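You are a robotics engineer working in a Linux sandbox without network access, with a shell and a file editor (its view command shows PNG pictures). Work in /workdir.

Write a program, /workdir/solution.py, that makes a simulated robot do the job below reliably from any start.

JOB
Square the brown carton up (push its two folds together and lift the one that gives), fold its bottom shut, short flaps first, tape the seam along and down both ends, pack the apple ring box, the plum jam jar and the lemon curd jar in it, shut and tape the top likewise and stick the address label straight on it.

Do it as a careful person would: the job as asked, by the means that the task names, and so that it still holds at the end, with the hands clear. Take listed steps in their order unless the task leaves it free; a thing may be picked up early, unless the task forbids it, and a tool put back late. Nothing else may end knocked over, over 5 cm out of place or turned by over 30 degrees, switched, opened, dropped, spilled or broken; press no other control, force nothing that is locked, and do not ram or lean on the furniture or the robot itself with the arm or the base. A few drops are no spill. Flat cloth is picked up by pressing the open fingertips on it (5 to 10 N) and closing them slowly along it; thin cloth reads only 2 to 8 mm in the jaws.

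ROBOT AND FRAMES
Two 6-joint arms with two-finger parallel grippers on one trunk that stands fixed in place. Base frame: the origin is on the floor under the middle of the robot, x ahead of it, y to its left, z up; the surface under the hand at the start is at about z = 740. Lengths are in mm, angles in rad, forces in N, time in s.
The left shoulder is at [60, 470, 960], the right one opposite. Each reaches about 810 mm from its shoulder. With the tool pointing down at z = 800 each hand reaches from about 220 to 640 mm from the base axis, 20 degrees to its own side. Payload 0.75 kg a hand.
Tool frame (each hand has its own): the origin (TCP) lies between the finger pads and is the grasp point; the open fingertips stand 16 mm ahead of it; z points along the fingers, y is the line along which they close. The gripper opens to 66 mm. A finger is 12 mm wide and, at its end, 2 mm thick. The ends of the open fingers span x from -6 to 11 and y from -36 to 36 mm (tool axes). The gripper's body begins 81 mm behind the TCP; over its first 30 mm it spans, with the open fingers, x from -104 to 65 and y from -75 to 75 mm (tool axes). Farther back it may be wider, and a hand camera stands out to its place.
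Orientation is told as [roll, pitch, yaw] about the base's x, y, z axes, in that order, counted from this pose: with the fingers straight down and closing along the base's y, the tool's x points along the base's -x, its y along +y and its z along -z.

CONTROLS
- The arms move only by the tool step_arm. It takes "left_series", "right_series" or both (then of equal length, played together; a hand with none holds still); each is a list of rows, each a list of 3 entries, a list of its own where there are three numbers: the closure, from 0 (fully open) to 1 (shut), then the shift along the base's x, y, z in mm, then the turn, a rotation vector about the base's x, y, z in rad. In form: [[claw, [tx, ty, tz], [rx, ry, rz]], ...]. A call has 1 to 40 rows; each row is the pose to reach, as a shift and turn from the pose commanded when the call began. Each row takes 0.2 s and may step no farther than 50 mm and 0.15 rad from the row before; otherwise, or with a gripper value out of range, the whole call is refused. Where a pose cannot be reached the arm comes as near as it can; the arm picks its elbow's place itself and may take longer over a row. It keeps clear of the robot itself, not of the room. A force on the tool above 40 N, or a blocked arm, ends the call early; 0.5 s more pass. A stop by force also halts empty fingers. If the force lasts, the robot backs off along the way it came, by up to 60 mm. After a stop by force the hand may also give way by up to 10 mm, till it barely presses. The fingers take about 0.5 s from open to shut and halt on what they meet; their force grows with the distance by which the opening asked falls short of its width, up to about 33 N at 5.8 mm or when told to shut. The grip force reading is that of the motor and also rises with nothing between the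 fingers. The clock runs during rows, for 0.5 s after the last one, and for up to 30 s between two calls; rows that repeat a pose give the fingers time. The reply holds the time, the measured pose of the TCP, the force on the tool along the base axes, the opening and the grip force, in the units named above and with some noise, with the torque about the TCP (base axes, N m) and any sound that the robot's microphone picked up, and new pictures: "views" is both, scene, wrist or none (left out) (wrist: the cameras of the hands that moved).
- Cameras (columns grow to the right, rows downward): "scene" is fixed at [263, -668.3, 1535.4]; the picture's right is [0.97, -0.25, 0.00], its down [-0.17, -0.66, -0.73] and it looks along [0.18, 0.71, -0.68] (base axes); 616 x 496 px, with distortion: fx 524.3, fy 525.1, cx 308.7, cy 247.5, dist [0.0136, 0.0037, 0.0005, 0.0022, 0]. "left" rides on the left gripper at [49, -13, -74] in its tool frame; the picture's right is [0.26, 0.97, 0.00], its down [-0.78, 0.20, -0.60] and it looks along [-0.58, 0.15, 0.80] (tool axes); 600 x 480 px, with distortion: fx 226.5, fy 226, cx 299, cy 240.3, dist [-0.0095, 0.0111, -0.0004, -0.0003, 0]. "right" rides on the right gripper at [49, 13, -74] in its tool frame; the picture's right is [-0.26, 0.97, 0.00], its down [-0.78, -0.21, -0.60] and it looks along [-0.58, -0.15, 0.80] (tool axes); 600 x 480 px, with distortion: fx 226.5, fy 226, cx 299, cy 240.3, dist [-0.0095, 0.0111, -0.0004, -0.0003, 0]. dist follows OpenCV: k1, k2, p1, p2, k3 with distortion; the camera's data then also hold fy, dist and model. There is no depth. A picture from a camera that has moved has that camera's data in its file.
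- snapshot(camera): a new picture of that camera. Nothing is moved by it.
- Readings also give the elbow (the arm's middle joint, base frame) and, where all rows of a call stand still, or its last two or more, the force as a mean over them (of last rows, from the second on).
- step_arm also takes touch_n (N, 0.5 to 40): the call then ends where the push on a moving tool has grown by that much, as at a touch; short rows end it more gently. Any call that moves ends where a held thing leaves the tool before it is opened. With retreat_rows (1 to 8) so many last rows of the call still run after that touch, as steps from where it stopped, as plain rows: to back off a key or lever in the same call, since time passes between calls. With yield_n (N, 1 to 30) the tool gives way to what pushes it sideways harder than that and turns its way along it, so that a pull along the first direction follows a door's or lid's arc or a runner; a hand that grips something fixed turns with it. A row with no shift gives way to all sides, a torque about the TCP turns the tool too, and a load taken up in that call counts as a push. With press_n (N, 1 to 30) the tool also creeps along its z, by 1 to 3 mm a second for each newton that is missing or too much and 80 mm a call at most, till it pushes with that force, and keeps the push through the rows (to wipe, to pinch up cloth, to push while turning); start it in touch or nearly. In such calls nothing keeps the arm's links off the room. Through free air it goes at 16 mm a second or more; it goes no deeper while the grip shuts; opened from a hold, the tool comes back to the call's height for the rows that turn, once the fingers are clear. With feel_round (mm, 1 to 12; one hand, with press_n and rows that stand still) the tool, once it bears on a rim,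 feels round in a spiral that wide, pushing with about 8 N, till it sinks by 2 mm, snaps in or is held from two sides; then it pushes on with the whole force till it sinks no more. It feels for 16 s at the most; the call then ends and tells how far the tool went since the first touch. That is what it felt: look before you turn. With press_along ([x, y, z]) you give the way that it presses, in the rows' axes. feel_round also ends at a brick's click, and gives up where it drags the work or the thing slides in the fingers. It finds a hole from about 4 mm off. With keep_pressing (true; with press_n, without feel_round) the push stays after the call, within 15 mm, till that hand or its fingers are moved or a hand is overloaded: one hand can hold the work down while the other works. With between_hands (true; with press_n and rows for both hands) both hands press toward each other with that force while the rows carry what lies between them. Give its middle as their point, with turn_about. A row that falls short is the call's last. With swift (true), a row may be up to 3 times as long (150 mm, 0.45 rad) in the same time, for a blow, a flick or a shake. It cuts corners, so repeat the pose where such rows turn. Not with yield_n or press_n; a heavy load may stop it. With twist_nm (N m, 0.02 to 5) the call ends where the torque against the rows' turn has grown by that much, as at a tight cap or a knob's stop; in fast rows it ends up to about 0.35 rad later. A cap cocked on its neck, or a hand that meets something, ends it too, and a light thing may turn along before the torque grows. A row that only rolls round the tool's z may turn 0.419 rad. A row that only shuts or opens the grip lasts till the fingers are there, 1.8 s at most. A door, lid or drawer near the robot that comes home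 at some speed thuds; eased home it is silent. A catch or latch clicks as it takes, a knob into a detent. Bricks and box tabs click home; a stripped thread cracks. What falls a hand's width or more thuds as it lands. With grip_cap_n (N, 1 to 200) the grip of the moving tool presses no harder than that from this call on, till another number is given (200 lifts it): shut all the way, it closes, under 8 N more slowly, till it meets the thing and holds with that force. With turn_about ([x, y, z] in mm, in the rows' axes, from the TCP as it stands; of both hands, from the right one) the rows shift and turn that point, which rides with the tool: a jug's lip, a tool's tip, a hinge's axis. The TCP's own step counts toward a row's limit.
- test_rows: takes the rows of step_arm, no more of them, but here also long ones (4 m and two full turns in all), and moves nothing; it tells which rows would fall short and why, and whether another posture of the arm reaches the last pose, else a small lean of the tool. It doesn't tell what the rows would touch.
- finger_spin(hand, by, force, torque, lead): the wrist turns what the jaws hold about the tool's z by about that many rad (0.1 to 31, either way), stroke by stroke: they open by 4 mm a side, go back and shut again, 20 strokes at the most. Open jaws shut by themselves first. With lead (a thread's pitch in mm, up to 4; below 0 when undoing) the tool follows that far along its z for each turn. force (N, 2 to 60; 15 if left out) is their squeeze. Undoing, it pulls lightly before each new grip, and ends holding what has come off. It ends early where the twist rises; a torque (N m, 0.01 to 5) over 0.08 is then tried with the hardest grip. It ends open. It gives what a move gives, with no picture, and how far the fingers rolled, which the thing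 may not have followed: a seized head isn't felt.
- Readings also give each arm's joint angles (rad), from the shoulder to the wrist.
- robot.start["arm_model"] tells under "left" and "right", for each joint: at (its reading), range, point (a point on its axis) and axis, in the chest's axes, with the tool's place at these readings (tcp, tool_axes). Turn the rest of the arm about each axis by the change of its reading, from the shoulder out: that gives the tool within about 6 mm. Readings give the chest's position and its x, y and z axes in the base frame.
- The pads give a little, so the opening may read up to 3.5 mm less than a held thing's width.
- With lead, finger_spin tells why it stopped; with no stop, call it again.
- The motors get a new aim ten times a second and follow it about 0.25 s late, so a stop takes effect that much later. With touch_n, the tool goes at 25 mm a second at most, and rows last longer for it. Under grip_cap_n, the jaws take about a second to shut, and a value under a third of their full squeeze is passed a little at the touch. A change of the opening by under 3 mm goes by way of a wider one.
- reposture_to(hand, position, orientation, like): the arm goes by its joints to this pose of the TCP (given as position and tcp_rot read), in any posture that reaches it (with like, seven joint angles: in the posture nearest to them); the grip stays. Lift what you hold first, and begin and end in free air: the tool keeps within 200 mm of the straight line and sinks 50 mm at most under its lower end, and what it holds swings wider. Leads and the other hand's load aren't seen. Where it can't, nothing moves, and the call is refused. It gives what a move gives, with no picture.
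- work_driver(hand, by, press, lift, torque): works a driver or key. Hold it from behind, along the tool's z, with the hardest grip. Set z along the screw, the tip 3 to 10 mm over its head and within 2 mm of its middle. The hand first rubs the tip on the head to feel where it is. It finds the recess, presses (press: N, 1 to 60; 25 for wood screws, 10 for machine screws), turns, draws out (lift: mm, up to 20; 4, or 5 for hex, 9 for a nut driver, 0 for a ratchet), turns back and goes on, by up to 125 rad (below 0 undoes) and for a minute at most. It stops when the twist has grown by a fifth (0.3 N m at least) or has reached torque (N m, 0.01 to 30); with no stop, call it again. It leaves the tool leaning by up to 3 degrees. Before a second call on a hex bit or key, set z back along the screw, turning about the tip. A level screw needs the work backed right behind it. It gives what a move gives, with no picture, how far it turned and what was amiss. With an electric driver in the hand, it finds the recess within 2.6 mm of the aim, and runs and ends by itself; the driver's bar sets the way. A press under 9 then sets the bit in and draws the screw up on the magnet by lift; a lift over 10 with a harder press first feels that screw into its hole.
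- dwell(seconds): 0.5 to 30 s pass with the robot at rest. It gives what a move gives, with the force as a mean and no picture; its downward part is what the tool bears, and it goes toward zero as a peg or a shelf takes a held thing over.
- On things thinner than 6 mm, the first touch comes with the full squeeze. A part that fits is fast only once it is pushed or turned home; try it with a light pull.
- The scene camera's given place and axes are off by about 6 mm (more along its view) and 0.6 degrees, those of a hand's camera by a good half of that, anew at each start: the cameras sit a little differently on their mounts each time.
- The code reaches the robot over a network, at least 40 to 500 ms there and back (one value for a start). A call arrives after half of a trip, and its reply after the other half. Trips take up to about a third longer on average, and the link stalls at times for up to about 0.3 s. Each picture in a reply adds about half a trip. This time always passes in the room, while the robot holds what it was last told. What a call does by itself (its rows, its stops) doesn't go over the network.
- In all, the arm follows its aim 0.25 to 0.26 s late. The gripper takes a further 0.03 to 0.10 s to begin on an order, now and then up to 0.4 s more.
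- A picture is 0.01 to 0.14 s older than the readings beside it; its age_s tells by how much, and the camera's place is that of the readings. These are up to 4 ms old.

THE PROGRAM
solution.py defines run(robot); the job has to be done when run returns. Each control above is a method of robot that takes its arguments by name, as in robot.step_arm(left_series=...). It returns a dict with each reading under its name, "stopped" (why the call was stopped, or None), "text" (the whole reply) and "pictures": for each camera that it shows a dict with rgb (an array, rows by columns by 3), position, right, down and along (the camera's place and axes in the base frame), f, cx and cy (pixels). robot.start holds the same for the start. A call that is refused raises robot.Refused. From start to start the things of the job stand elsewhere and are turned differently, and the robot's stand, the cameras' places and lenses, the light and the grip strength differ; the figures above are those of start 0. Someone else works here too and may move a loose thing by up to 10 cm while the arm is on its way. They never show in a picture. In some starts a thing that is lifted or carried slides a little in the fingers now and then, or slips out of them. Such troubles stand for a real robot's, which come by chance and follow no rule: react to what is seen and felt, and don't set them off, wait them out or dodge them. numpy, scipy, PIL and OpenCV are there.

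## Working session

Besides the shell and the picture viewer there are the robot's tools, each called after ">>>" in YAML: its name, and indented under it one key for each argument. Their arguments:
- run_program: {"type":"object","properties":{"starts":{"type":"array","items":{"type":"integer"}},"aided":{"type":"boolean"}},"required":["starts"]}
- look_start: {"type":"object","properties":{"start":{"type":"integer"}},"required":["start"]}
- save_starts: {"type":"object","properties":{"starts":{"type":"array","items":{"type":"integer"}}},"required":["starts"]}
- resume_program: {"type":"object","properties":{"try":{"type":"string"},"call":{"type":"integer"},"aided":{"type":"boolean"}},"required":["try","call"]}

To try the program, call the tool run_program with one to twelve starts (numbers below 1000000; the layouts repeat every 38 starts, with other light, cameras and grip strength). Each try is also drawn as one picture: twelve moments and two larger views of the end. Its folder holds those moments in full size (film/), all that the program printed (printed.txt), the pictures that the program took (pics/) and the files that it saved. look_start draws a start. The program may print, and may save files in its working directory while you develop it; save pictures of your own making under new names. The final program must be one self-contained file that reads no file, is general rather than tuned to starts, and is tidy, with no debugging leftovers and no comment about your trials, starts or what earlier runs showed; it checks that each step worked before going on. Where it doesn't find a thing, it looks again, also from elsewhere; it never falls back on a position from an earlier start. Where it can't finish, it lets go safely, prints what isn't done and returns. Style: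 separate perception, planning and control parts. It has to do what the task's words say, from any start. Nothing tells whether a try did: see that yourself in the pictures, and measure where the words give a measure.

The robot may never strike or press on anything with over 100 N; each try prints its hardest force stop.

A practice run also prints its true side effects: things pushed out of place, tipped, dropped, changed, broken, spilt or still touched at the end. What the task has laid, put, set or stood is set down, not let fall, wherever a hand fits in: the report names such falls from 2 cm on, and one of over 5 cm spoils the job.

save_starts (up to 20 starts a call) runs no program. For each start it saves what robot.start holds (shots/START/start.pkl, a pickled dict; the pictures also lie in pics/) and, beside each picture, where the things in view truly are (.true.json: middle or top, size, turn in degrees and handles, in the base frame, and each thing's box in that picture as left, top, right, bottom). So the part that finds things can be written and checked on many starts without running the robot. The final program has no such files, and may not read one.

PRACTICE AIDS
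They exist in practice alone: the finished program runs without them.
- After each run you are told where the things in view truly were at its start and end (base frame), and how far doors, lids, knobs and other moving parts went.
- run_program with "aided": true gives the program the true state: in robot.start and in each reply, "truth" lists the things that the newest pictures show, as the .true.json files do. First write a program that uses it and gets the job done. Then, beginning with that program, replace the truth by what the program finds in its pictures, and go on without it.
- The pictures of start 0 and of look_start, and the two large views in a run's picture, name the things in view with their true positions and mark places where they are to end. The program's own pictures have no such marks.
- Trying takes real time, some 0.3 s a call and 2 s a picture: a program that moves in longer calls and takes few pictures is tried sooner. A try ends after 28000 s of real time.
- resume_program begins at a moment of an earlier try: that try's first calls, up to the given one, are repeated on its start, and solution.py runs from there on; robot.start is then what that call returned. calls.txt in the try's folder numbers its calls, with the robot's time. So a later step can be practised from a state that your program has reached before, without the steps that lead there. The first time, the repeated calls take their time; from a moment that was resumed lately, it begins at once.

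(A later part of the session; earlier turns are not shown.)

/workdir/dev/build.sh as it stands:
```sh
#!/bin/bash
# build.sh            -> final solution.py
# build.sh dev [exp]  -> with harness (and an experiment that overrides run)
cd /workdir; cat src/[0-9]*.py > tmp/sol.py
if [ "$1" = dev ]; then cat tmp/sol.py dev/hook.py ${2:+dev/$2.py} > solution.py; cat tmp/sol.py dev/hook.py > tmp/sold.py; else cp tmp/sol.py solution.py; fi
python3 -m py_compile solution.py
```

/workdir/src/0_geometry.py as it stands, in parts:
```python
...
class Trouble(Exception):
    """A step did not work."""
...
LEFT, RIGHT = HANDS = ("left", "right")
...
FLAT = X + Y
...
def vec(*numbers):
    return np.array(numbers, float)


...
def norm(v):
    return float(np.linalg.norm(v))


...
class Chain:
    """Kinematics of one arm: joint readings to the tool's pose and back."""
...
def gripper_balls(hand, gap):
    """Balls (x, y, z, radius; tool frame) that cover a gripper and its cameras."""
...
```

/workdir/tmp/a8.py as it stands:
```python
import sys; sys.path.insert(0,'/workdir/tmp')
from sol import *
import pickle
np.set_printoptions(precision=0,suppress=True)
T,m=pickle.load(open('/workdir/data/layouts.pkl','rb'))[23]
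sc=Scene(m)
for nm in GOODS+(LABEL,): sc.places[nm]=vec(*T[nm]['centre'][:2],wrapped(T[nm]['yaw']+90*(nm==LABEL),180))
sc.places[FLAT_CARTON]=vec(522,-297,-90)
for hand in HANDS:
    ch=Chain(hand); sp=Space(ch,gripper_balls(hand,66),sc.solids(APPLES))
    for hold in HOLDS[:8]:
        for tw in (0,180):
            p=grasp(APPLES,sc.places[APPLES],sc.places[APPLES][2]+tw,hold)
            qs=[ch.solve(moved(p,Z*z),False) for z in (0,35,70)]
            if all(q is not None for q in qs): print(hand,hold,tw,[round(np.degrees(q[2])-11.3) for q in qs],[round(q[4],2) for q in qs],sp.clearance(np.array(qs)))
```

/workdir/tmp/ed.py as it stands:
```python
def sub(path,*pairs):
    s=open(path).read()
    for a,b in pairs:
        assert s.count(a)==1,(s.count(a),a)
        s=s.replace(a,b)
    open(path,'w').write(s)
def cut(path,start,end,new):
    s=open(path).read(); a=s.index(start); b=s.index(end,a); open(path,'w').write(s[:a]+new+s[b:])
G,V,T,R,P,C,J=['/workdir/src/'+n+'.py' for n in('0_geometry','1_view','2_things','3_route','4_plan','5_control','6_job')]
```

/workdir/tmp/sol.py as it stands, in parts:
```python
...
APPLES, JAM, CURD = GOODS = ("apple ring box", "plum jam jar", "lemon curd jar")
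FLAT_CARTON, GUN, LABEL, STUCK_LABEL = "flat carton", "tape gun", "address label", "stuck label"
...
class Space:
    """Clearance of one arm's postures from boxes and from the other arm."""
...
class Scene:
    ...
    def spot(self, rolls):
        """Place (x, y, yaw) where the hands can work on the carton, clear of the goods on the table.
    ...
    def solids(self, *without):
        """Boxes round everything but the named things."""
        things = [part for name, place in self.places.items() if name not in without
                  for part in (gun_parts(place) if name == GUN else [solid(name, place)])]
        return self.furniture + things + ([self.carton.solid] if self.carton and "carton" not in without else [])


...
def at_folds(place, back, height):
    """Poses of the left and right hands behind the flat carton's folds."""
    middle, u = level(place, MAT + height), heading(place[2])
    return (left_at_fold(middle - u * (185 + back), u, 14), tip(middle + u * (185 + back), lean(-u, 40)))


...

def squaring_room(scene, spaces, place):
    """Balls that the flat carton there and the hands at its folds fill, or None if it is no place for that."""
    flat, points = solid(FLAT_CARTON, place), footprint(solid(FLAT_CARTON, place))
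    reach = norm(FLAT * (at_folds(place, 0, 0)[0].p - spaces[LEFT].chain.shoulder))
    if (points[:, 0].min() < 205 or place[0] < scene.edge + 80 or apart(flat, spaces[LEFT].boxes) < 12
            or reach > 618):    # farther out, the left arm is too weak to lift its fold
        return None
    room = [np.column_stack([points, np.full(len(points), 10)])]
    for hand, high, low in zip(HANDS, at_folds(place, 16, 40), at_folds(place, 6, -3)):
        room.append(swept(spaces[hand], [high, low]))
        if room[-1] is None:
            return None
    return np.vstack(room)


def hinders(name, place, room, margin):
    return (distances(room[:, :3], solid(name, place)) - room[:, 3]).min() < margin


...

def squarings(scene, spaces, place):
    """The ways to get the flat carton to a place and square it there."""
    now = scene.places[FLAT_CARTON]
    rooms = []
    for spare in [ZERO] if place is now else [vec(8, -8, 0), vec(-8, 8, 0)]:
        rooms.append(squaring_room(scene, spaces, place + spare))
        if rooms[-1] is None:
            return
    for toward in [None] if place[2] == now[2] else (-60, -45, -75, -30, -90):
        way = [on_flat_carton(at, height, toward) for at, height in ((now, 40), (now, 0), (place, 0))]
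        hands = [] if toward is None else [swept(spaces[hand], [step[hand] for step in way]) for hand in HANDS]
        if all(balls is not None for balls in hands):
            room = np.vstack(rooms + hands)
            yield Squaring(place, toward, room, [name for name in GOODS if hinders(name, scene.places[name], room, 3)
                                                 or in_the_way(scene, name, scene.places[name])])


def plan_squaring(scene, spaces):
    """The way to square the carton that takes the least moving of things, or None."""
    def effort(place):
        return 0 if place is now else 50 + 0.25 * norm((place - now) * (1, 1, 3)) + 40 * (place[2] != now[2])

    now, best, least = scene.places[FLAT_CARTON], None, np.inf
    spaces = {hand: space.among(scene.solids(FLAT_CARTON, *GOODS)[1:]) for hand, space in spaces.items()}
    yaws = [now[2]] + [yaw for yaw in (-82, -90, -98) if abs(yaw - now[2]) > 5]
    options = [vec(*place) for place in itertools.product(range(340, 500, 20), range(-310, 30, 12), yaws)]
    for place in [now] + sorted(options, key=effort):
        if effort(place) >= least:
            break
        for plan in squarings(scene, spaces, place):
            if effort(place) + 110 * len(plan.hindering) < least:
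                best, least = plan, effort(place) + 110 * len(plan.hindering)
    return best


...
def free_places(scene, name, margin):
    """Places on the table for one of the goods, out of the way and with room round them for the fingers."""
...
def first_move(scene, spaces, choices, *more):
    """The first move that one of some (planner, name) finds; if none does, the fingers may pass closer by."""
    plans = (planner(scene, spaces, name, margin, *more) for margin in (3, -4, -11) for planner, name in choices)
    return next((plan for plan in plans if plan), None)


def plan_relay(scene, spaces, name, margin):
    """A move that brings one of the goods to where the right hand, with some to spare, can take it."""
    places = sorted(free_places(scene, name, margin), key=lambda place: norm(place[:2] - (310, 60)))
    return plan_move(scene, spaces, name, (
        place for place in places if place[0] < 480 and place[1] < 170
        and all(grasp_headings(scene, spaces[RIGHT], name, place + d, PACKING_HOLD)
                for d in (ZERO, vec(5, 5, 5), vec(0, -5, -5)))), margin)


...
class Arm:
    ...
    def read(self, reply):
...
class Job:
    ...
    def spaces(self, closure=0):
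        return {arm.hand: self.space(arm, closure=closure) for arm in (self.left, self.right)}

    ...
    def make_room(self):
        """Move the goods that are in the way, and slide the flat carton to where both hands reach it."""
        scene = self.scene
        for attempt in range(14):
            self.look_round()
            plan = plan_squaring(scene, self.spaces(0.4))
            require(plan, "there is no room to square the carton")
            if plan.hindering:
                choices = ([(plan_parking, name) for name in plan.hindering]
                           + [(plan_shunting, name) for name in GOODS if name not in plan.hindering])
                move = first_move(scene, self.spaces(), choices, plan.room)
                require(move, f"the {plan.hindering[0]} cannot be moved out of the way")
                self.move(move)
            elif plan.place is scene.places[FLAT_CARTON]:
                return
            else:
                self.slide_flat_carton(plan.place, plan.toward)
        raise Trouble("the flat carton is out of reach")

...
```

```bash
cd /workdir/tmp; cat > a9.py <<'E'
exec(open('a8.py').read().split('for hand in')[0])
sc.places[GUN]=vec(551,-608,10)
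sp={h:Space(Chain(h),gripper_balls(h,40),sc.solids()) for h in HANDS}
plan=plan_squaring(sc,sp); print(plan.place,plan.toward,plan.hindering)
sp={h:Space(Chain(h),gripper_balls(h,66),sc.solids()) for h in HANDS}
fp=list(free_places(sc,APPLES,3)); print(len(fp),len([p for p in fp if not hinders(APPLES,p,plan.room,8)]))
print(first_move(sc,sp,[(plan_parking,APPLES)],None))
for n in (JAM,CURD): print(first_move(sc,sp,[(plan_shunting,n)],plan.room))
print({k[:4]:v for k,v in sc.places.items()},sc.edge,sc.spot(0))
E
python3 a9.py
```

```text
[ 460. -178.  -90.] None ['apple ring box']
41 0
Move(name='apple ring box', hand='right', hold=Hold(tilt=34, along=-34, cant=0), start_heading=np.float64(-8.0), place=array([427.,  66.,   0.]), end_heading=np.float64(0.0))
None
None
{'appl': array([599., -63.,  -8.]), 'plum': array([540., 155., -87.]), 'lemo': array([399., 158., -88.]), 'addr': array([632.,  88.,   0.]), 'flat': array([ 522., -297.,  -90.]), 'tape': array([ 551., -608.,   10.])} 342.0 [ 414. -120.    0.]
```

```bash
cd /workdir/tmp; cat > e3.py <<'E'
from ed import *
sub(P,("def squaring_room(scene, spaces, place):","def squaring_room(scene, spaces, place, reach):"),
('''    reach = norm(FLAT * (at_folds(place, 0, 0)[0].p - spaces[LEFT].chain.shoulder))
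''',''),
('''            or reach > 618):    # farther out, the left arm is too weak to lift its fold
''','''            or norm(FLAT * (at_folds(place, 0, 0)[0].p - spaces[LEFT].chain.shoulder)) > reach):
'''),
("def squarings(scene, spaces, place):","def squarings(scene, spaces, place, reach):"),
("squaring_room(scene, spaces, place + spare))","squaring_room(scene, spaces, place + spare, reach))"),
('''def plan_squaring(scene, spaces):
    """The way to square the carton that takes the least moving of things, or None."""''',
'''def plan_squaring(scene, spaces, reach):
    """The way to square the carton within a reach of the left arm that takes the least moving, or None."""'''),
("for plan in squarings(scene, spaces, place):","for plan in squarings(scene, spaces, place, reach):"),
('''def plan_relay(scene''','''def plan_room(scene, half_shut, opened):
    """A way to square the carton and the move that must come first, if any, given the hands' spaces."""
    for reach in 618, 640:    # the farther out, the less strength the left arm has to lift its fold
        plan = plan_squaring(scene, half_shut, reach)
        if plan and not plan.hindering:
            return plan, None
        move = plan and first_move(scene, opened, [(plan_parking, name) for name in plan.hindering] + [
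            (plan_shunting, name) for name in GOODS if name not in plan.hindering], plan.room)
        if move:
            return plan, move
    raise Trouble("no room can be made to square the carton")


def plan_relay(scene'''))
cut(J,"            plan = plan_squaring(scene, self.spaces(0.4))","            elif plan.place is",'''            plan, move = plan_room(scene, self.spaces(0.4), self.spaces())
            if move:
                self.move(move)
''')
E
python3 e3.py; cd ..; dev/build.sh dev x3; N=1 python3 dev/sim.py 23 15 2>&1 | cut -c1-600
```

```text
23 ok t=1178 pics=147 jumps=10 cpu=37 l-room:-1@hand_over:2240 r-cart:-14@clamp:2039 l-cart:-29@clamp:2039 l-apple:-2@leave_walls:2096 l-addre:-8@transfer:1832 appl[599. -63.  -8.]>[467. 126. -90.]r3 flat[ 522. -297.  -90.]>[ 440. -190.  -90.] lemo[399. 158. -88.]>[387.  54.   0.]l0 appl[467. 126. -90.]>[387.  66. -90.]l9 plum[540. 155. -87.]>[387.  54.   0.]l0
15 ok t=1113 pics=133 jumps=10 cpu=27 l-lemon:-1@clamp:2039 r-plat:-4@travel:1670 l-plum :-15@clamp:2039 r-cart:-14@clamp:2039 l-cart:-29@clamp:2039 l-room:-1@hand_over:2240 lemo[329.  23. -33.]>[319. 102.   0.]l0 flat[ 452. -257. -100.]>[ 400. -226.  -90.]-45 appl[410. 172.  -7.]>[319.  66. -90.]l0
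```

>>> run_program:
  starts: [76,80,82,91,92,93,94,96,102,104,109,111]
  aided: true

```text
start 76: the program ran to its end; ended at 1343 s after 729 calls; force stops 0; side effects: none; picture: runs/077_start76/film.png
truly, at the start (base frame, mm): brown carton middle [464.0, -14.0, 744.0], turned -89.0 degrees; apple ring box middle [409.0, 199.0, 771.0], turned 111.0 degrees; brown carton inside top [422.0, -15.0, 825.0], turned -89.0 degrees; plum jam jar middle [296.0, 109.0, 775.0], turned 28.0 degrees; lemon curd jar middle [309.0, 196.0, 775.0], turned 20.0 degrees; address label middle [569.0, 247.0, 815.0], turned -124.0 degrees; label feeder middle [590.0, 233.0, 777.0], turned -124.0 degrees; brown carton back bottom flap middle [379.0, -176.0, 753.0], turned to 0.0 degrees (shut 90.0, open 0.0); brown carton front bottom flap middle [376.0, -16.0, 744.0], turned to 0.0 degrees (shut 90.0, open 0.0); brown carton left bottom flap middle [379.0, 9.0, 750.0], turned to 0.0 degrees (shut 90.0, open 0.0); brown carton right bottom flap middle [383.0, -201.0, 747.0], turned to -0.0 degrees (shut 90.0, open 0.0); brown carton left wall middle [464.0, 11.0, 750.0], turned to 2.0 degrees (shut 90.0, open 0.0); brown carton back wall middle [467.0, -174.0, 753.0], turned to 178.0 degrees (shut 90.0, open 0.0); brown carton left top flap middle [549.0, 12.0, 750.0], turned to 0.0 degrees (shut 90.0, open 0.0); brown carton right wall middle [468.0, -199.0, 747.0], turned to 2.0 degrees (shut 90.0, open 0.0); brown carton front top flap middle [553.0, -13.0, 744.0], turned to 0.0 degrees (shut 90.0, open 0.0)
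truly, at the end (base frame, mm): brown carton middle [471.0, 17.0, 792.0], turned -31.0 degrees; address label middle [452.0, -18.0, 842.0], turned -121.0 degrees; brown carton back top flap middle [412.0, -92.0, 840.0], turned to 89.9 degrees (shut 90.0, open 0.0); brown carton back wall middle [391.0, -127.0, 792.0], turned to 92.4 degrees (shut 90.0, open 0.0); brown carton left top flap middle [375.0, -19.0, 836.0], turned to 89.9 degrees (shut 90.0, open 0.0); brown carton left wall middle [339.0, 0.0, 792.0], turned to 87.6 degrees (shut 90.0, open 0.0); brown carton front top flap middle [449.0, -18.0, 840.0], turned to 90.2 degrees (shut 90.0, open 0.0)
truly, parts that move: brown carton back bottom flap turns from 90 (shut) to 0 (open) degrees: 0 at the start, -3.6 to 90.3 on the way, 90 at the end; brown carton front bottom flap turns from 90 (shut) to 0 (open) degrees: 0 at the start, -1 to 90.3 on the way, 90 at the end; brown carton left bottom flap turns from 90 (shut) to 0 (open) degrees: 0 at the start, 0 to 113.2 on the way, 89.7 at the end; brown carton right bottom flap turns from 90 (shut) to 0 (open) degrees: -0 at the start, -0 to 138.8 on the way, 89.7 at the end; brown carton left wall turns from 90 (shut) to 0 (open) degrees: 2 at the start, 2 to 135 on the way, 87.6 at the end; brown carton back wall turns from 90 (shut) to 0 (open) degrees: 178 at the start, 45 to 178 on the way, 92.4 at the end; brown carton left top flap turns from 90 (shut) to 0 (open) degrees: 0 at the start, 0 to 106.3 on the way, 89.9 at the end; brown carton right wall turns from 90 (shut) to 0 (open) degrees: 2 at the start, 2 to 135 on the way, 87.6 at the end
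done

start 80: the program ran to its end; ended at 1401 s after 708 calls; force stops 0; side effects: none; picture: runs/077_start80/film.png
truly, at the start (base frame, mm): brown carton middle [372.0, -158.0, 744.0], turned -92.0 degrees; apple ring box middle [427.0, 75.0, 771.0], turned -90.0 degrees; brown carton inside top [330.0, -156.0, 825.0], turned -92.0 degrees; plum jam jar middle [311.0, 56.0, 775.0], turned 74.0 degrees; lemon curd jar middle [345.0, 197.0, 775.0], turned 156.0 degrees; address label middle [587.0, 181.0, 815.0], turned -113.0 degrees; brown carton left wall middle [373.0, -133.0, 750.0], turned to 2.0 degrees (shut 90.0, open 0.0); brown carton back wall middle [367.0, -317.0, 753.0], turned to 178.0 degrees (shut 90.0, open 0.0); brown carton left bottom flap middle [288.0, -130.0, 750.0], turned to 0.0 degrees (shut 90.0, open 0.0); brown carton front bottom flap middle [284.0, -154.0, 744.0], turned to 0.0 degrees (shut 90.0, open 0.0); brown carton left top flap middle [458.0, -136.0, 750.0], turned to 0.0 degrees (shut 90.0, open 0.0); brown carton front top flap middle [461.0, -161.0, 744.0], turned to 0.0 degrees (shut 90.0, open 0.0); brown carton back bottom flap middle [278.0, -314.0, 753.0], turned to 0.0 degrees (shut 90.0, open 0.0); brown carton back top flap middle [455.0, -321.0, 753.0], turned to 0.0 degrees (shut 90.0, open 0.0); brown carton right wall middle [366.0, -343.0, 747.0], turned to 2.0 degrees (shut 90.0, open 0.0); brown carton right bottom flap middle [281.0, -340.0, 747.0], turned to -0.0 degrees (shut 90.0, open 0.0)
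truly, at the end (base frame, mm): brown carton middle [470.0, 22.0, 792.0], turned -31.0 degrees; address label middle [451.0, -14.0, 842.0], turned -121.0 degrees; brown carton back top flap middle [412.0, -86.0, 840.0], turned to 89.7 degrees (shut 90.0, open 0.0); brown carton back wall middle [391.0, -121.0, 792.0], turned to 92.3 degrees (shut 90.0, open 0.0); brown carton left top flap middle [375.0, -14.0, 836.0], turned to 89.9 degrees (shut 90.0, open 0.0); brown carton left wall middle [339.0, 6.0, 792.0], turned to 87.6 degrees (shut 90.0, open 0.0); brown carton front top flap middle [449.0, -13.0, 840.0], turned to 90.2 degrees (shut 90.0, open 0.0); brown carton right top flap middle [486.0, -85.0, 836.0], turned to 89.9 degrees (shut 90.0, open 0.0)
truly, parts that move: brown carton left wall turns from 90 (shut) to 0 (open) degrees: 2 at the start, 2 to 135 on the way, 87.6 at the end; brown carton back wall turns from 90 (shut) to 0 (open) degrees: 178 at the start, 45 to 178 on the way, 92.3 at the end; brown carton left bottom flap turns from 90 (shut) to 0 (open) degrees: 0 at the start, 0 to 111.2 on the way, 89.7 at the end; brown carton front bottom flap turns from 90 (shut) to 0 (open) degrees: 0 at the start, -0.1 to 90.3 on the way, 90 at the end; brown carton left top flap turns from 90 (shut) to 0 (open) degrees: 0 at the start, 0 to 106.7 on the way, 89.9 at the end; brown carton front top flap turns from 90 (shut) to 0 (open) degrees: 0 at the start, -0.9 to 90.3 on the way, 90.2 at the end; brown carton back bottom flap turns from 90 (shut) to 0 (open) degrees: 0 at the start, -3.9 to 90.3 on the way, 90 at the end; brown carton back top flap turns from 90 (shut) to 0 (open) degrees: 0 at the start, -1.4 to 90.3 on the way, 89.7 at the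 end
done

start 82: the program ran to its end; ended at 1588 s after 738 calls; force stops 0; side effects: pc label is still touched; picture: runs/077_start82/film.png
truly, at the start (base frame, mm): brown carton middle [344.0, -178.0, 744.0], turned -73.0 degrees; apple ring box middle [543.0, 11.0, 772.0], turned -41.0 degrees; brown carton inside top [303.0, -190.0, 825.0], turned -73.0 degrees; plum jam jar middle [342.0, 42.0, 775.0], turned 159.0 degrees; lemon curd jar middle [334.0, 175.0, 775.0], turned 177.0 degrees; address label middle [472.0, 145.0, 815.0], turned -92.0 degrees; brown carton left wall middle [336.0, -154.0, 750.0], turned to 2.0 degrees (shut 90.0, open 0.0); brown carton left bottom flap middle [255.0, -179.0, 750.0], turned to 0.0 degrees (shut 90.0, open 0.0); brown carton left top flap middle [417.0, -129.0, 750.0], turned to 0.0 degrees (shut 90.0, open 0.0); brown carton front bottom flap middle [259.0, -204.0, 744.0], turned to 0.0 degrees (shut 90.0, open 0.0); brown carton front top flap middle [429.0, -152.0, 744.0], turned to 0.0 degrees (shut 90.0, open 0.0); brown carton back wall middle [390.0, -331.0, 753.0], turned to 178.0 degrees (shut 90.0, open 0.0); brown carton back bottom flap middle [305.0, -357.0, 753.0], turned to 0.0 degrees (shut 90.0, open 0.0); brown carton back top flap middle [475.0, -305.0, 753.0], turned to 0.0 degrees (shut 90.0, open 0.0); brown carton right wall middle [398.0, -355.0, 747.0], turned to 2.0 degrees (shut 90.0, open 0.0); label feeder middle [498.0, 144.0, 777.0], turned -92.0 degrees
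truly, at the end (base frame, mm): brown carton middle [466.0, 13.0, 792.0], turned -28.0 degrees; address label middle [198.0, 120.0, 1037.0], turned 55.0 degrees; brown carton back top flap middle [413.0, -98.0, 840.0], turned to 90.0 degrees (shut 90.0, open 0.0); brown carton back wall middle [394.0, -133.0, 792.0], turned to 92.4 degrees (shut 90.0, open 0.0); brown carton left top flap middle [373.0, -27.0, 836.0], turned to 90.0 degrees (shut 90.0, open 0.0); brown carton left wall middle [336.0, -9.0, 792.0], turned to 87.6 degrees (shut 90.0, open 0.0); brown carton front top flap middle [447.0, -22.0, 840.0], turned to 90.3 degrees (shut 90.0, open 0.0); brown carton right top flap middle [488.0, -93.0, 836.0], turned to 90.0 degrees (shut 90.0, open 0.0); label feeder middle [498.0, 145.0, 777.0], turned -92.0 degrees
truly, parts that move: brown carton left wall turns from 90 (shut) to 0 (open) degrees: 2 at the start, 2 to 135 on the way, 87.6 at the end; brown carton left bottom flap turns from 90 (shut) to 0 (open) degrees: 0 at the start, 0 to 111.2 on the way, 89.7 at the end; brown carton left top flap turns from 90 (shut) to 0 (open) degrees: 0 at the start, 0 to 106.9 on the way, 90 at the end; brown carton front bottom flap turns from 90 (shut) to 0 (open) degrees: 0 at the start, 0 to 90.3 on the way, 90 at the end; brown carton front top flap turns from 90 (shut) to 0 (open) degrees: 0 at the start, -3.3 to 90.3 on the way, 90.3 at the end; brown carton back wall turns from 90 (shut) to 0 (open) degrees: 178 at the start, 45 to 178 on the way, 92.4 at the end; brown carton back bottom flap turns from 90 (shut) to 0 (open) degrees: 0 at the start, -0.2 to 90.3 on the way, 90 at the end; brown carton back top flap turns from 90 (shut) to 0 (open) degrees: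 0 at the start, -1.4 to 90.3 on the way, 90 at the end
FAIL 11 #735 the address label is not to be seen stick_label:2443/take_label:2416/search:1737/require:1639

start 91: the program ran to its end; ended at 143 s after 47 calls; force stops 0; side effects: none; picture: runs/077_start91/film.png
truly, at the start (base frame, mm): brown carton middle [497.0, -177.0, 744.0], turned -104.0 degrees; apple ring box middle [410.0, 172.0, 771.0], turned 173.0 degrees; brown carton inside top [456.0, -167.0, 825.0], turned -104.0 degrees; plum jam jar middle [418.0, 60.0, 775.0], turned -163.0 degrees; lemon curd jar middle [329.0, 23.0, 775.0], turned 147.0 degrees; address label middle [556.0, 98.0, 815.0], turned -96.0 degrees; brown carton left bottom flap middle [420.0, -132.0, 750.0], turned to 0.0 degrees (shut 90.0, open 0.0); brown carton front bottom flap middle [410.0, -156.0, 744.0], turned to 0.0 degrees (shut 90.0, open 0.0); brown carton back bottom flap middle [372.0, -311.0, 753.0], turned to 0.0 degrees (shut 90.0, open 0.0); brown carton left wall middle [503.0, -153.0, 750.0], turned to 2.0 degrees (shut 90.0, open 0.0); brown carton back wall middle [458.0, -332.0, 753.0], turned to 178.0 degrees (shut 90.0, open 0.0); brown carton left top flap middle [585.0, -173.0, 750.0], turned to 0.0 degrees (shut 90.0, open 0.0); brown carton front top flap middle [583.0, -198.0, 744.0], turned to 0.0 degrees (shut 90.0, open 0.0); brown carton back top flap middle [544.0, -354.0, 753.0], turned to 0.0 degrees (shut 90.0, open 0.0); label feeder middle [582.0, 95.0, 777.0], turned -96.0 degrees
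truly, at the end (base frame, mm): brown carton middle [497.0, -177.0, 744.0], turned -104.0 degrees; apple ring box middle [410.0, 172.0, 771.0], turned 173.0 degrees; brown carton inside top [456.0, -167.0, 825.0], turned -104.0 degrees; plum jam jar middle [418.0, 60.0, 775.0], turned -163.0 degrees; lemon curd jar middle [329.0, 23.0, 775.0], turned 147.0 degrees; address label middle [556.0, 98.0, 815.0], turned -96.0 degrees; brown carton back bottom flap middle [372.0, -311.0, 753.0], turned to 0.0 degrees (shut 90.0, open 0.0); brown carton right bottom flap middle [370.0, -336.0, 747.0], turned to -0.0 degrees (shut 90.0, open 0.0); brown carton front bottom flap middle [410.0, -156.0, 744.0], turned to 0.0 degrees (shut 90.0, open 0.0); brown carton left bottom flap middle [420.0, -132.0, 750.0], turned to 0.0 degrees (shut 90.0, open 0.0); brown carton back wall middle [458.0, -332.0, 753.0], turned to 178.0 degrees (shut 90.0, open 0.0); brown carton left wall middle [503.0, -153.0, 750.0], turned to 2.0 degrees (shut 90.0, open 0.0)
truly, parts that move: brown carton left bottom flap turns from 90 (shut) to 0 (open) degrees: 0 at the start, 0 to 0 on the way, 0 at the end; brown carton front bottom flap turns from 90 (shut) to 0 (open) degrees: 0 at the start, 0 to 0 on the way, 0 at the end; brown carton back bottom flap turns from 90 (shut) to 0 (open) degrees: 0 at the start, 0 to 0 on the way, 0 at the end; brown carton left wall turns from 90 (shut) to 0 (open) degrees: 2 at the start, 2 to 2 on the way, 2 at the end; brown carton back wall turns from 90 (shut) to 0 (open) degrees: 178 at the start, 178 to 178 on the way, 178 at the end; brown carton left top flap turns from 90 (shut) to 0 (open) degrees: 0 at the start, 0 to 0 on the way, 0 at the end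; brown carton front top flap turns from 90 (shut) to 0 (open) degrees: 0 at the start, 0 to 0 on the way, 0 at the end; brown carton back top flap turns from 90 (shut) to 0 (open) degrees: 0 at the start, 0 to 0 on the way, 0 at the end
FAIL 1 #44 no room can be made to square the carton make_room:1929/plan_room:1258

start 92: the program ran to its end; ended at 902 s after 479 calls; force stops 0; side effects: pc carton front bottom is still touched; pc gun is still touched; picture: runs/077_start92/film.png
truly, at the start (base frame, mm): brown carton middle [467.0, -172.0, 744.0], turned -85.0 degrees; apple ring box middle [552.0, 19.0, 771.0], turned 3.0 degrees; brown carton inside top [425.0, -176.0, 825.0], turned -85.0 degrees; plum jam jar middle [407.0, 46.0, 775.0], turned 97.0 degrees; lemon curd jar middle [384.0, 128.0, 775.0], turned 80.0 degrees; address label middle [603.0, 137.0, 815.0], turned -100.0 degrees; brown carton left bottom flap middle [380.0, -155.0, 750.0], turned to 0.0 degrees (shut 90.0, open 0.0); brown carton front bottom flap middle [379.0, -180.0, 744.0], turned to 0.0 degrees (shut 90.0, open 0.0); brown carton left wall middle [465.0, -147.0, 750.0], turned to 2.0 degrees (shut 90.0, open 0.0); brown carton back bottom flap middle [393.0, -339.0, 753.0], turned to 0.0 degrees (shut 90.0, open 0.0); brown carton back wall middle [482.0, -331.0, 753.0], turned to 178.0 degrees (shut 90.0, open 0.0); brown carton left top flap middle [549.0, -139.0, 750.0], turned to 0.0 degrees (shut 90.0, open 0.0); brown carton front top flap middle [556.0, -164.0, 744.0], turned to 0.0 degrees (shut 90.0, open 0.0); brown carton back top flap middle [570.0, -323.0, 753.0], turned to 0.0 degrees (shut 90.0, open 0.0); label feeder middle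 [629.0, 133.0, 777.0], turned -100.0 degrees
truly, at the end (base frame, mm): brown carton middle [405.0, -16.0, 867.0], turned 177.0 degrees; apple ring box middle [454.0, 144.0, 771.0], turned -89.0 degrees; brown carton inside top [400.0, -96.0, 911.0], turned 177.0 degrees; lemon curd jar middle [384.0, 128.0, 775.0], turned 80.0 degrees; address label middle [603.0, 137.0, 815.0], turned -100.0 degrees; brown carton front bottom flap middle [402.0, -55.0, 916.0], turned to 90.3 degrees (shut 90.0, open 0.0); blue tape gun middle [524.0, -580.0, 830.0], turned 12.0 degrees; brown carton right bottom flap middle [330.0, -94.0, 913.0], turned to 90.0 degrees (shut 90.0, open 0.0); brown carton back bottom flap middle [391.0, -137.0, 918.0], turned to 89.4 degrees (shut 90.0, open 0.0); brown carton left bottom flap middle [463.0, -99.0, 913.0], turned to 90.0 degrees (shut 90.0, open 0.0); brown carton right wall middle [290.0, -91.0, 869.0], turned to 87.6 degrees (shut 90.0, open 0.0); brown carton back wall middle [388.0, -179.0, 871.0], turned to 92.4 degrees (shut 90.0, open 0.0); brown carton left wall middle [503.0, -104.0, 869.0], turned to 87.6 degrees (shut 90.0, open 0.0); label feeder middle [629.0, 133.0, 777.0], turned -100.0 degrees
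truly, parts that move: brown carton left bottom flap turns from 90 (shut) to 0 (open) degrees: 0 at the start, 0 to 114.9 on the way, 90 at the end; brown carton front bottom flap turns from 90 (shut) to 0 (open) degrees: 0 at the start, -1.3 to 90.3 on the way, 90.3 at the end; brown carton left wall turns from 90 (shut) to 0 (open) degrees: 2 at the start, 2 to 135 on the way, 87.6 at the end; brown carton back bottom flap turns from 90 (shut) to 0 (open) degrees: 0 at the start, -1.8 to 90.3 on the way, 89.4 at the end; brown carton back wall turns from 90 (shut) to 0 (open) degrees: 178 at the start, 45 to 178 on the way, 92.4 at the end; brown carton left top flap turns from 90 (shut) to 0 (open) degrees: 0 at the start, 0 to 0 on the way, 0 at the end; brown carton front top flap turns from 90 (shut) to 0 (open) degrees: 0 at the start, -1.7 to 18 on the way, 18 at the end; brown carton back top flap turns from 90 (shut) to 0 (open) degrees: 0 at the start, -0.5 to 4.6 on the way, 2.7 at the end
FAIL 5 #476 the right hand cannot get to [ 563. -130. 1130.] tape:2253/run_tape:2371/travel:1670/travel:1576

start 93: the program ran to its end; ended at 388 s after 137 calls; force stops 0; side effects: none; picture: runs/077_start93/film.png
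truly, at the start (base frame, mm): brown carton middle [483.0, -169.0, 744.0], turned -79.0 degrees; apple ring box middle [443.0, 53.0, 771.0], turned 8.0 degrees; brown carton inside top [442.0, -177.0, 825.0], turned -79.0 degrees; plum jam jar middle [303.0, -45.0, 777.0], turned -4.0 degrees; lemon curd jar middle [423.0, 138.0, 775.0], turned -163.0 degrees; address label middle [603.0, 173.0, 815.0], turned -63.0 degrees; brown carton left bottom flap middle [395.0, -161.0, 750.0], turned to 0.0 degrees (shut 90.0, open 0.0); brown carton left wall middle [478.0, -144.0, 750.0], turned to 2.0 degrees (shut 90.0, open 0.0); brown carton front bottom flap middle [396.0, -186.0, 744.0], turned to 0.0 degrees (shut 90.0, open 0.0); label feeder middle [626.0, 185.0, 777.0], turned -63.0 degrees; brown carton left top flap middle [562.0, -128.0, 750.0], turned to 0.0 degrees (shut 90.0, open 0.0); brown carton front top flap middle [570.0, -152.0, 744.0], turned to 0.0 degrees (shut 90.0, open 0.0); brown carton back bottom flap middle [427.0, -343.0, 753.0], turned to 0.0 degrees (shut 90.0, open 0.0)
truly, at the end (base frame, mm): brown carton middle [400.0, -30.0, 843.0], turned -91.0 degrees; apple ring box middle [443.0, 53.0, 771.0], turned 8.0 degrees; address label middle [603.0, 173.0, 815.0], turned -63.0 degrees; brown carton back wall middle [398.0, -193.0, 845.0], turned to 110.4 degrees (shut 90.0, open 0.0); brown carton back bottom flap middle [310.0, -192.0, 845.0], turned to 0.0 degrees (shut 90.0, open 0.0); brown carton left wall middle [400.0, -75.0, 944.0], turned to 69.6 degrees (shut 90.0, open 0.0); brown carton front bottom flap middle [311.0, -29.0, 843.0], turned to 0.1 degrees (shut 90.0, open 0.0); brown carton back top flap middle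 [487.0, -194.0, 845.0], turned to 0.0 degrees (shut 90.0, open 0.0); brown carton left bottom flap middle [315.0, -74.0, 944.0], turned to 0.0 degrees (shut 90.0, open 0.0); brown carton front top flap middle [489.0, -31.0, 843.0], turned to 0.0 degrees (shut 90.0, open 0.0); brown carton left top flap middle [485.0, -76.0, 944.0], turned to 0.0 degrees (shut 90.0, open 0.0); brown carton right bottom flap middle [314.0, -147.0, 744.0], turned to 0.0 degrees (shut 90.0, open 0.0); label feeder middle [626.0, 185.0, 777.0], turned -63.0 degrees; blue tape gun middle [505.0, -549.0, 769.0], turned 13.0 degrees; leaflet middle [785.0, -158.0, 873.0], turned -85.0 degrees
truly, parts that move: brown carton left bottom flap turns from 90 (shut) to 0 (open) degrees: 0 at the start, 0 to 0 on the way, 0 at the end; brown carton left wall turns from 90 (shut) to 0 (open) degrees: 2 at the start, 2 to 135 on the way, 69.6 at the end; brown carton front bottom flap turns from 90 (shut) to 0 (open) degrees: 0 at the start, 0 to 0.1 on the way, 0.1 at the end; brown carton left top flap turns from 90 (shut) to 0 (open) degrees: 0 at the start, 0 to 0 on the way, 0 at the end; brown carton front top flap turns from 90 (shut) to 0 (open) degrees: 0 at the start, 0 to 0 on the way, 0 at the end; brown carton back bottom flap turns from 90 (shut) to 0 (open) degrees: 0 at the start, 0 to 0 on the way, 0 at the end; brown carton right bottom flap turns from 90 (shut) to 0 (open) degrees: -0 at the start, -0 to -0 on the way, 0 at the end; brown carton back wall turns from 90 (shut) to 0 (open) degrees: 178 at the start, 45 to 178 on the way, 110.4 at the end
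FAIL 3 #134 the carton is not to be seen as it should be roll:2063/reach_for_walls:2034/look_at_carton:1790/require:1639

start 94: the program ran to its end; ended at 1209 s after 613 calls; force stops 0; side effects: pc carton left top is still touched; pc carton right top is still touched; picture: runs/077_start94/film.png
truly, at the start (base frame, mm): brown carton middle [449.0, -143.0, 744.0], turned -84.0 degrees; apple ring box middle [597.0, 48.0, 772.0], turned -21.0 degrees; brown carton inside top [407.0, -148.0, 825.0], turned -84.0 degrees; plum jam jar middle [439.0, 55.0, 775.0], turned -76.0 degrees; lemon curd jar middle [442.0, 186.0, 775.0], turned -115.0 degrees; address label middle [567.0, 184.0, 815.0], turned -84.0 degrees; brown carton left bottom flap middle [362.0, -127.0, 750.0], turned to 0.0 degrees (shut 90.0, open 0.0); brown carton front bottom flap middle [361.0, -153.0, 744.0], turned to 0.0 degrees (shut 90.0, open 0.0); brown carton left wall middle [447.0, -118.0, 750.0], turned to 2.0 degrees (shut 90.0, open 0.0); brown carton back bottom flap middle [378.0, -312.0, 753.0], turned to 0.0 degrees (shut 90.0, open 0.0); brown carton back wall middle [466.0, -302.0, 753.0], turned to 178.0 degrees (shut 90.0, open 0.0); brown carton left top flap middle [531.0, -109.0, 750.0], turned to 0.0 degrees (shut 90.0, open 0.0); brown carton front top flap middle [538.0, -134.0, 744.0], turned to 0.0 degrees (shut 90.0, open 0.0); label feeder middle [593.0, 187.0, 777.0], turned -84.0 degrees; brown carton back top flap middle [555.0, -293.0, 753.0], turned to 0.0 degrees (shut 90.0, open 0.0)
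truly, at the end (base frame, mm): brown carton middle [470.0, -14.0, 792.0], turned -27.0 degrees; apple ring box middle [416.0, -61.0, 780.0], turned -116.0 degrees; brown carton inside top [433.0, -87.0, 750.0], turned -27.0 degrees; plum jam jar middle [491.0, -78.0, 784.0], turned -95.0 degrees; lemon curd jar middle [456.0, -144.0, 784.0], turned 43.0 degrees; address label middle [567.0, 184.0, 815.0], turned -84.0 degrees; brown carton left top flap middle [342.0, -40.0, 877.0], turned to 1.9 degrees (shut 90.0, open 0.0); brown carton right top flap middle [529.0, -137.0, 877.0], turned to 1.9 degrees (shut 90.0, open 0.0); brown carton back top flap middle [401.0, -162.0, 881.0], turned to 0.1 degrees (shut 90.0, open 0.0); brown carton left wall middle [340.0, -39.0, 792.0], turned to 87.6 degrees (shut 90.0, open 0.0); brown carton right wall middle [530.0, -137.0, 792.0], turned to 87.6 degrees (shut 90.0, open 0.0); brown carton front top flap middle [468.0, -18.0, 880.0], turned to 6.4 degrees (shut 90.0, open 0.0); brown carton back wall middle [401.0, -162.0, 792.0], turned to 92.4 degrees (shut 90.0, open 0.0); brown carton right bottom flap middle [493.0, -120.0, 747.0], turned to 89.7 degrees (shut 90.0, open 0.0); brown carton left bottom flap middle [377.0, -57.0, 747.0], turned to 89.7 degrees (shut 90.0, open 0.0); brown carton back bottom flap middle [419.0, -126.0, 744.0], turned to 90.0 degrees (shut 90.0, open 0.0)
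truly, parts that move: brown carton left bottom flap turns from 90 (shut) to 0 (open) degrees: 0 at the start, 0 to 112.8 on the way, 89.7 at the end; brown carton front bottom flap turns from 90 (shut) to 0 (open) degrees: 0 at the start, -0.1 to 90.3 on the way, 90 at the end; brown carton left wall turns from 90 (shut) to 0 (open) degrees: 2 at the start, 2 to 135 on the way, 87.6 at the end; brown carton back bottom flap turns from 90 (shut) to 0 (open) degrees: 0 at the start, -2.1 to 90.3 on the way, 90 at the end; brown carton back wall turns from 90 (shut) to 0 (open) degrees: 178 at the start, 45 to 178 on the way, 92.4 at the end; brown carton left top flap turns from 90 (shut) to 0 (open) degrees: 0 at the start, 0 to 2.2 on the way, 1.9 at the end; brown carton front top flap turns from 90 (shut) to 0 (open) degrees: 0 at the start, -1.5 to 21.1 on the way, 6.4 at the end; brown carton back top flap turns from 90 (shut) to 0 (open) degrees: 0 at the start, -0.2 to 4 on the way, 0.1 at the end
FAIL 9 #610 stopped in row 5 (right hand): the arm was blocked (hand on something outside); the commanded pose i fold_shut:2131/fold_near_flap:2153/go:2612/go:1509/play:1539/send:1564

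start 96: the program ran to its end; ended at 315 s after 110 calls; force stops 1, the hardest at 40 N; side effects: pc carton is still touched; picture: runs/077_start96/film.png
truly, at the start (base frame, mm): brown carton middle [453.0, -125.0, 744.0], turned -107.0 degrees; apple ring box middle [419.0, 73.0, 771.0], turned -3.0 degrees; brown carton inside top [413.0, -113.0, 826.0], turned -107.0 degrees; plum jam jar middle [427.0, 154.0, 775.0], turned -1.0 degrees; lemon curd jar middle [329.0, 145.0, 775.0], turned -91.0 degrees; address label middle [556.0, 168.0, 815.0], turned -83.0 degrees; brown carton front bottom flap middle [368.0, -100.0, 744.0], turned to 0.0 degrees (shut 90.0, open 0.0); brown carton left bottom flap middle [379.0, -77.0, 750.0], turned to 0.0 degrees (shut 90.0, open 0.0); brown carton back bottom flap middle [322.0, -253.0, 753.0], turned to 0.0 degrees (shut 90.0, open 0.0); brown carton left wall middle [460.0, -101.0, 750.0], turned to 2.0 degrees (shut 90.0, open 0.0); brown carton back wall middle [407.0, -278.0, 753.0], turned to 178.0 degrees (shut 90.0, open 0.0); brown carton right bottom flap middle [319.0, -278.0, 747.0], turned to -0.0 degrees (shut 90.0, open 0.0); brown carton right wall middle [400.0, -303.0, 747.0], turned to 2.0 degrees (shut 90.0, open 0.0); brown carton left top flap middle [542.0, -125.0, 750.0], turned to 0.0 degrees (shut 90.0, open 0.0); brown carton front top flap middle [538.0, -150.0, 744.0], turned to -0.0 degrees (shut 90.0, open 0.0); brown carton back top flap middle [493.0, -304.0, 753.0], turned to 0.0 degrees (shut 90.0, open 0.0)
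truly, at the end (base frame, mm): brown carton middle [416.0, -89.0, 744.0], turned -98.0 degrees; apple ring box middle [269.0, 207.0, 771.0], turned -121.0 degrees; brown carton inside top [375.0, -83.0, 825.0], turned -98.0 degrees; plum jam jar middle [427.0, 154.0, 775.0], turned -1.0 degrees; lemon curd jar middle [329.0, 145.0, 775.0], turned -91.0 degrees; address label middle [556.0, 168.0, 815.0], turned -83.0 degrees; brown carton left wall middle [420.0, -64.0, 750.0], turned to 2.0 degrees (shut 90.0, open 0.0); brown carton right wall middle [389.0, -272.0, 747.0], turned to 2.0 degrees (shut 90.0, open 0.0); brown carton back wall middle [393.0, -247.0, 753.0], turned to 178.0 degrees (shut 90.0, open 0.0); brown carton left bottom flap middle [336.0, -52.0, 750.0], turned to 0.0 degrees (shut 90.0, open 0.0); brown carton right top flap middle [473.0, -285.0, 747.0], turned to 0.0 degrees (shut 90.0, open 0.0); brown carton right bottom flap middle [305.0, -260.0, 747.0], turned to 0.1 degrees (shut 90.0, open 0.0); brown carton left top flap middle [504.0, -77.0, 750.0], turned to 0.0 degrees (shut 90.0, open 0.0); brown carton front bottom flap middle [328.0, -76.0, 744.0], turned to 0.1 degrees (shut 90.0, open 0.0); brown carton back top flap middle [481.0, -260.0, 753.0], turned to 0.0 degrees (shut 90.0, open 0.0); brown carton back bottom flap middle [305.0, -234.0, 753.0], turned to 0.0 degrees (shut 90.0, open 0.0)
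truly, parts that move: brown carton front bottom flap turns from 90 (shut) to 0 (open) degrees: 0 at the start, 0 to 0.1 on the way, 0.1 at the end; brown carton left bottom flap turns from 90 (shut) to 0 (open) degrees: 0 at the start, 0 to 0 on the way, 0 at the end; brown carton back bottom flap turns from 90 (shut) to 0 (open) degrees: 0 at the start, 0 to 0 on the way, 0 at the end; brown carton left wall turns from 90 (shut) to 0 (open) degrees: 2 at the start, 2 to 2 on the way, 2 at the end; brown carton back wall turns from 90 (shut) to 0 (open) degrees: 178 at the start, 178 to 178 on the way, 178 at the end; brown carton right bottom flap turns from 90 (shut) to 0 (open) degrees: -0 at the start, -0 to 0.1 on the way, 0.1 at the end; brown carton right wall turns from 90 (shut) to 0 (open) degrees: 2 at the start, 2 to 2 on the way, 2 at the end; brown carton left top flap turns from 90 (shut) to 0 (open) degrees: 0 at the start, 0 to 0 on the way, 0 at the end
FAIL 2 #107 stopped in row 5 (right hand): the force on the tool passed its limit at 40 N (the readings are from square_up:1985/lift_fold:2019/go:2612/go:1509/play:1539/send:1564

start 102: the program ran to its end; ended at 396 s after 172 calls; force stops 1, the hardest at 40 N; side effects: pc carton is still touched; picture: runs/077_start102/film.png
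truly, at the start (base frame, mm): brown carton middle [355.0, -156.0, 744.0], turned -102.0 degrees; apple ring box middle [374.0, 108.0, 771.0], turned 80.0 degrees; brown carton inside top [313.0, -147.0, 825.0], turned -102.0 degrees; plum jam jar middle [338.0, 232.0, 775.0], turned 150.0 degrees; lemon curd jar middle [283.0, 69.0, 775.0], turned 68.0 degrees; address label middle [536.0, 131.0, 815.0], turned -120.0 degrees; label feeder middle [558.0, 118.0, 777.0], turned -120.0 degrees; brown carton left bottom flap middle [277.0, -114.0, 750.0], turned to 0.0 degrees (shut 90.0, open 0.0); brown carton front bottom flap middle [268.0, -137.0, 744.0], turned to 0.0 degrees (shut 90.0, open 0.0); brown carton left wall middle [360.0, -132.0, 750.0], turned to 2.0 degrees (shut 90.0, open 0.0); brown carton left top flap middle [443.0, -150.0, 750.0], turned to 0.0 degrees (shut 90.0, open 0.0); brown carton back bottom flap middle [234.0, -294.0, 753.0], turned to 0.0 degrees (shut 90.0, open 0.0); brown carton front top flap middle [441.0, -175.0, 744.0], turned to 0.0 degrees (shut 90.0, open 0.0); brown carton back wall middle [321.0, -312.0, 753.0], turned to 178.0 degrees (shut 90.0, open 0.0); brown carton right bottom flap middle [232.0, -319.0, 747.0], turned to -0.0 degrees (shut 90.0, open 0.0); brown carton right wall middle [315.0, -337.0, 747.0], turned to 2.0 degrees (shut 90.0, open 0.0)
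truly, at the end (base frame, mm): brown carton middle [399.0, -126.0, 744.0], turned -102.0 degrees; apple ring box middle [334.0, 139.0, 771.0], turned -30.0 degrees; brown carton inside top [357.0, -117.0, 825.0], turned -102.0 degrees; plum jam jar middle [338.0, 232.0, 775.0], turned 150.0 degrees; lemon curd jar middle [283.0, 69.0, 775.0], turned 68.0 degrees; address label middle [536.0, 131.0, 815.0], turned -120.0 degrees; brown carton left wall middle [404.0, -101.0, 750.0], turned to 2.0 degrees (shut 90.0, open 0.0); brown carton right wall middle [361.0, -307.0, 747.0], turned to 2.0 degrees (shut 90.0, open 0.0); brown carton back wall middle [366.0, -282.0, 753.0], turned to 178.0 degrees (shut 90.0, open 0.0); brown carton left top flap middle [487.0, -118.0, 750.0], turned to 0.0 degrees (shut 90.0, open 0.0); brown carton right top flap middle [444.0, -324.0, 747.0], turned to -0.0 degrees (shut 90.0, open 0.0); brown carton left bottom flap middle [321.0, -84.0, 750.0], turned to 0.0 degrees (shut 90.0, open 0.0); brown carton right bottom flap middle [278.0, -290.0, 747.0], turned to 0.1 degrees (shut 90.0, open 0.0); brown carton back top flap middle [453.0, -300.0, 753.0], turned to 0.0 degrees (shut 90.0, open 0.0); brown carton front top flap middle [486.0, -144.0, 744.0], turned to 0.1 degrees (shut 90.0, open 0.0); brown carton back bottom flap middle [279.0, -264.0, 753.0], turned to 0.0 degrees (shut 90.0, open 0.0)
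truly, parts that move: brown carton left bottom flap turns from 90 (shut) to 0 (open) degrees: 0 at the start, 0 to 0 on the way, 0 at the end; brown carton front bottom flap turns from 90 (shut) to 0 (open) degrees: 0 at the start, 0 to 0.2 on the way, 0.2 at the end; brown carton left wall turns from 90 (shut) to 0 (open) degrees: 2 at the start, 2 to 2 on the way, 2 at the end; brown carton left top flap turns from 90 (shut) to 0 (open) degrees: 0 at the start, 0 to 0 on the way, 0 at the end; brown carton back bottom flap turns from 90 (shut) to 0 (open) degrees: 0 at the start, 0 to 0 on the way, 0 at the end; brown carton front top flap turns from 90 (shut) to 0 (open) degrees: 0 at the start, 0 to 0.1 on the way, 0.1 at the end; brown carton back wall turns from 90 (shut) to 0 (open) degrees: 178 at the start, 178 to 178 on the way, 178 at the end; brown carton right bottom flap turns from 90 (shut) to 0 (open) degrees: -0 at the start, -0 to 0.1 on the way, 0.1 at the end
FAIL 2 #169 stopped in row 5 (right hand): the force on the tool passed its limit at 40 N (the readings are from square_up:1985/lift_fold:2019/go:2612/go:1509/play:1539/send:1564

start 104: the program ran to its end; ended at 1149 s after 528 calls; force stops 0; side effects: pc carton back bottom is still touched; pc carton front bottom is still touched; picture: runs/077_start104/film.png
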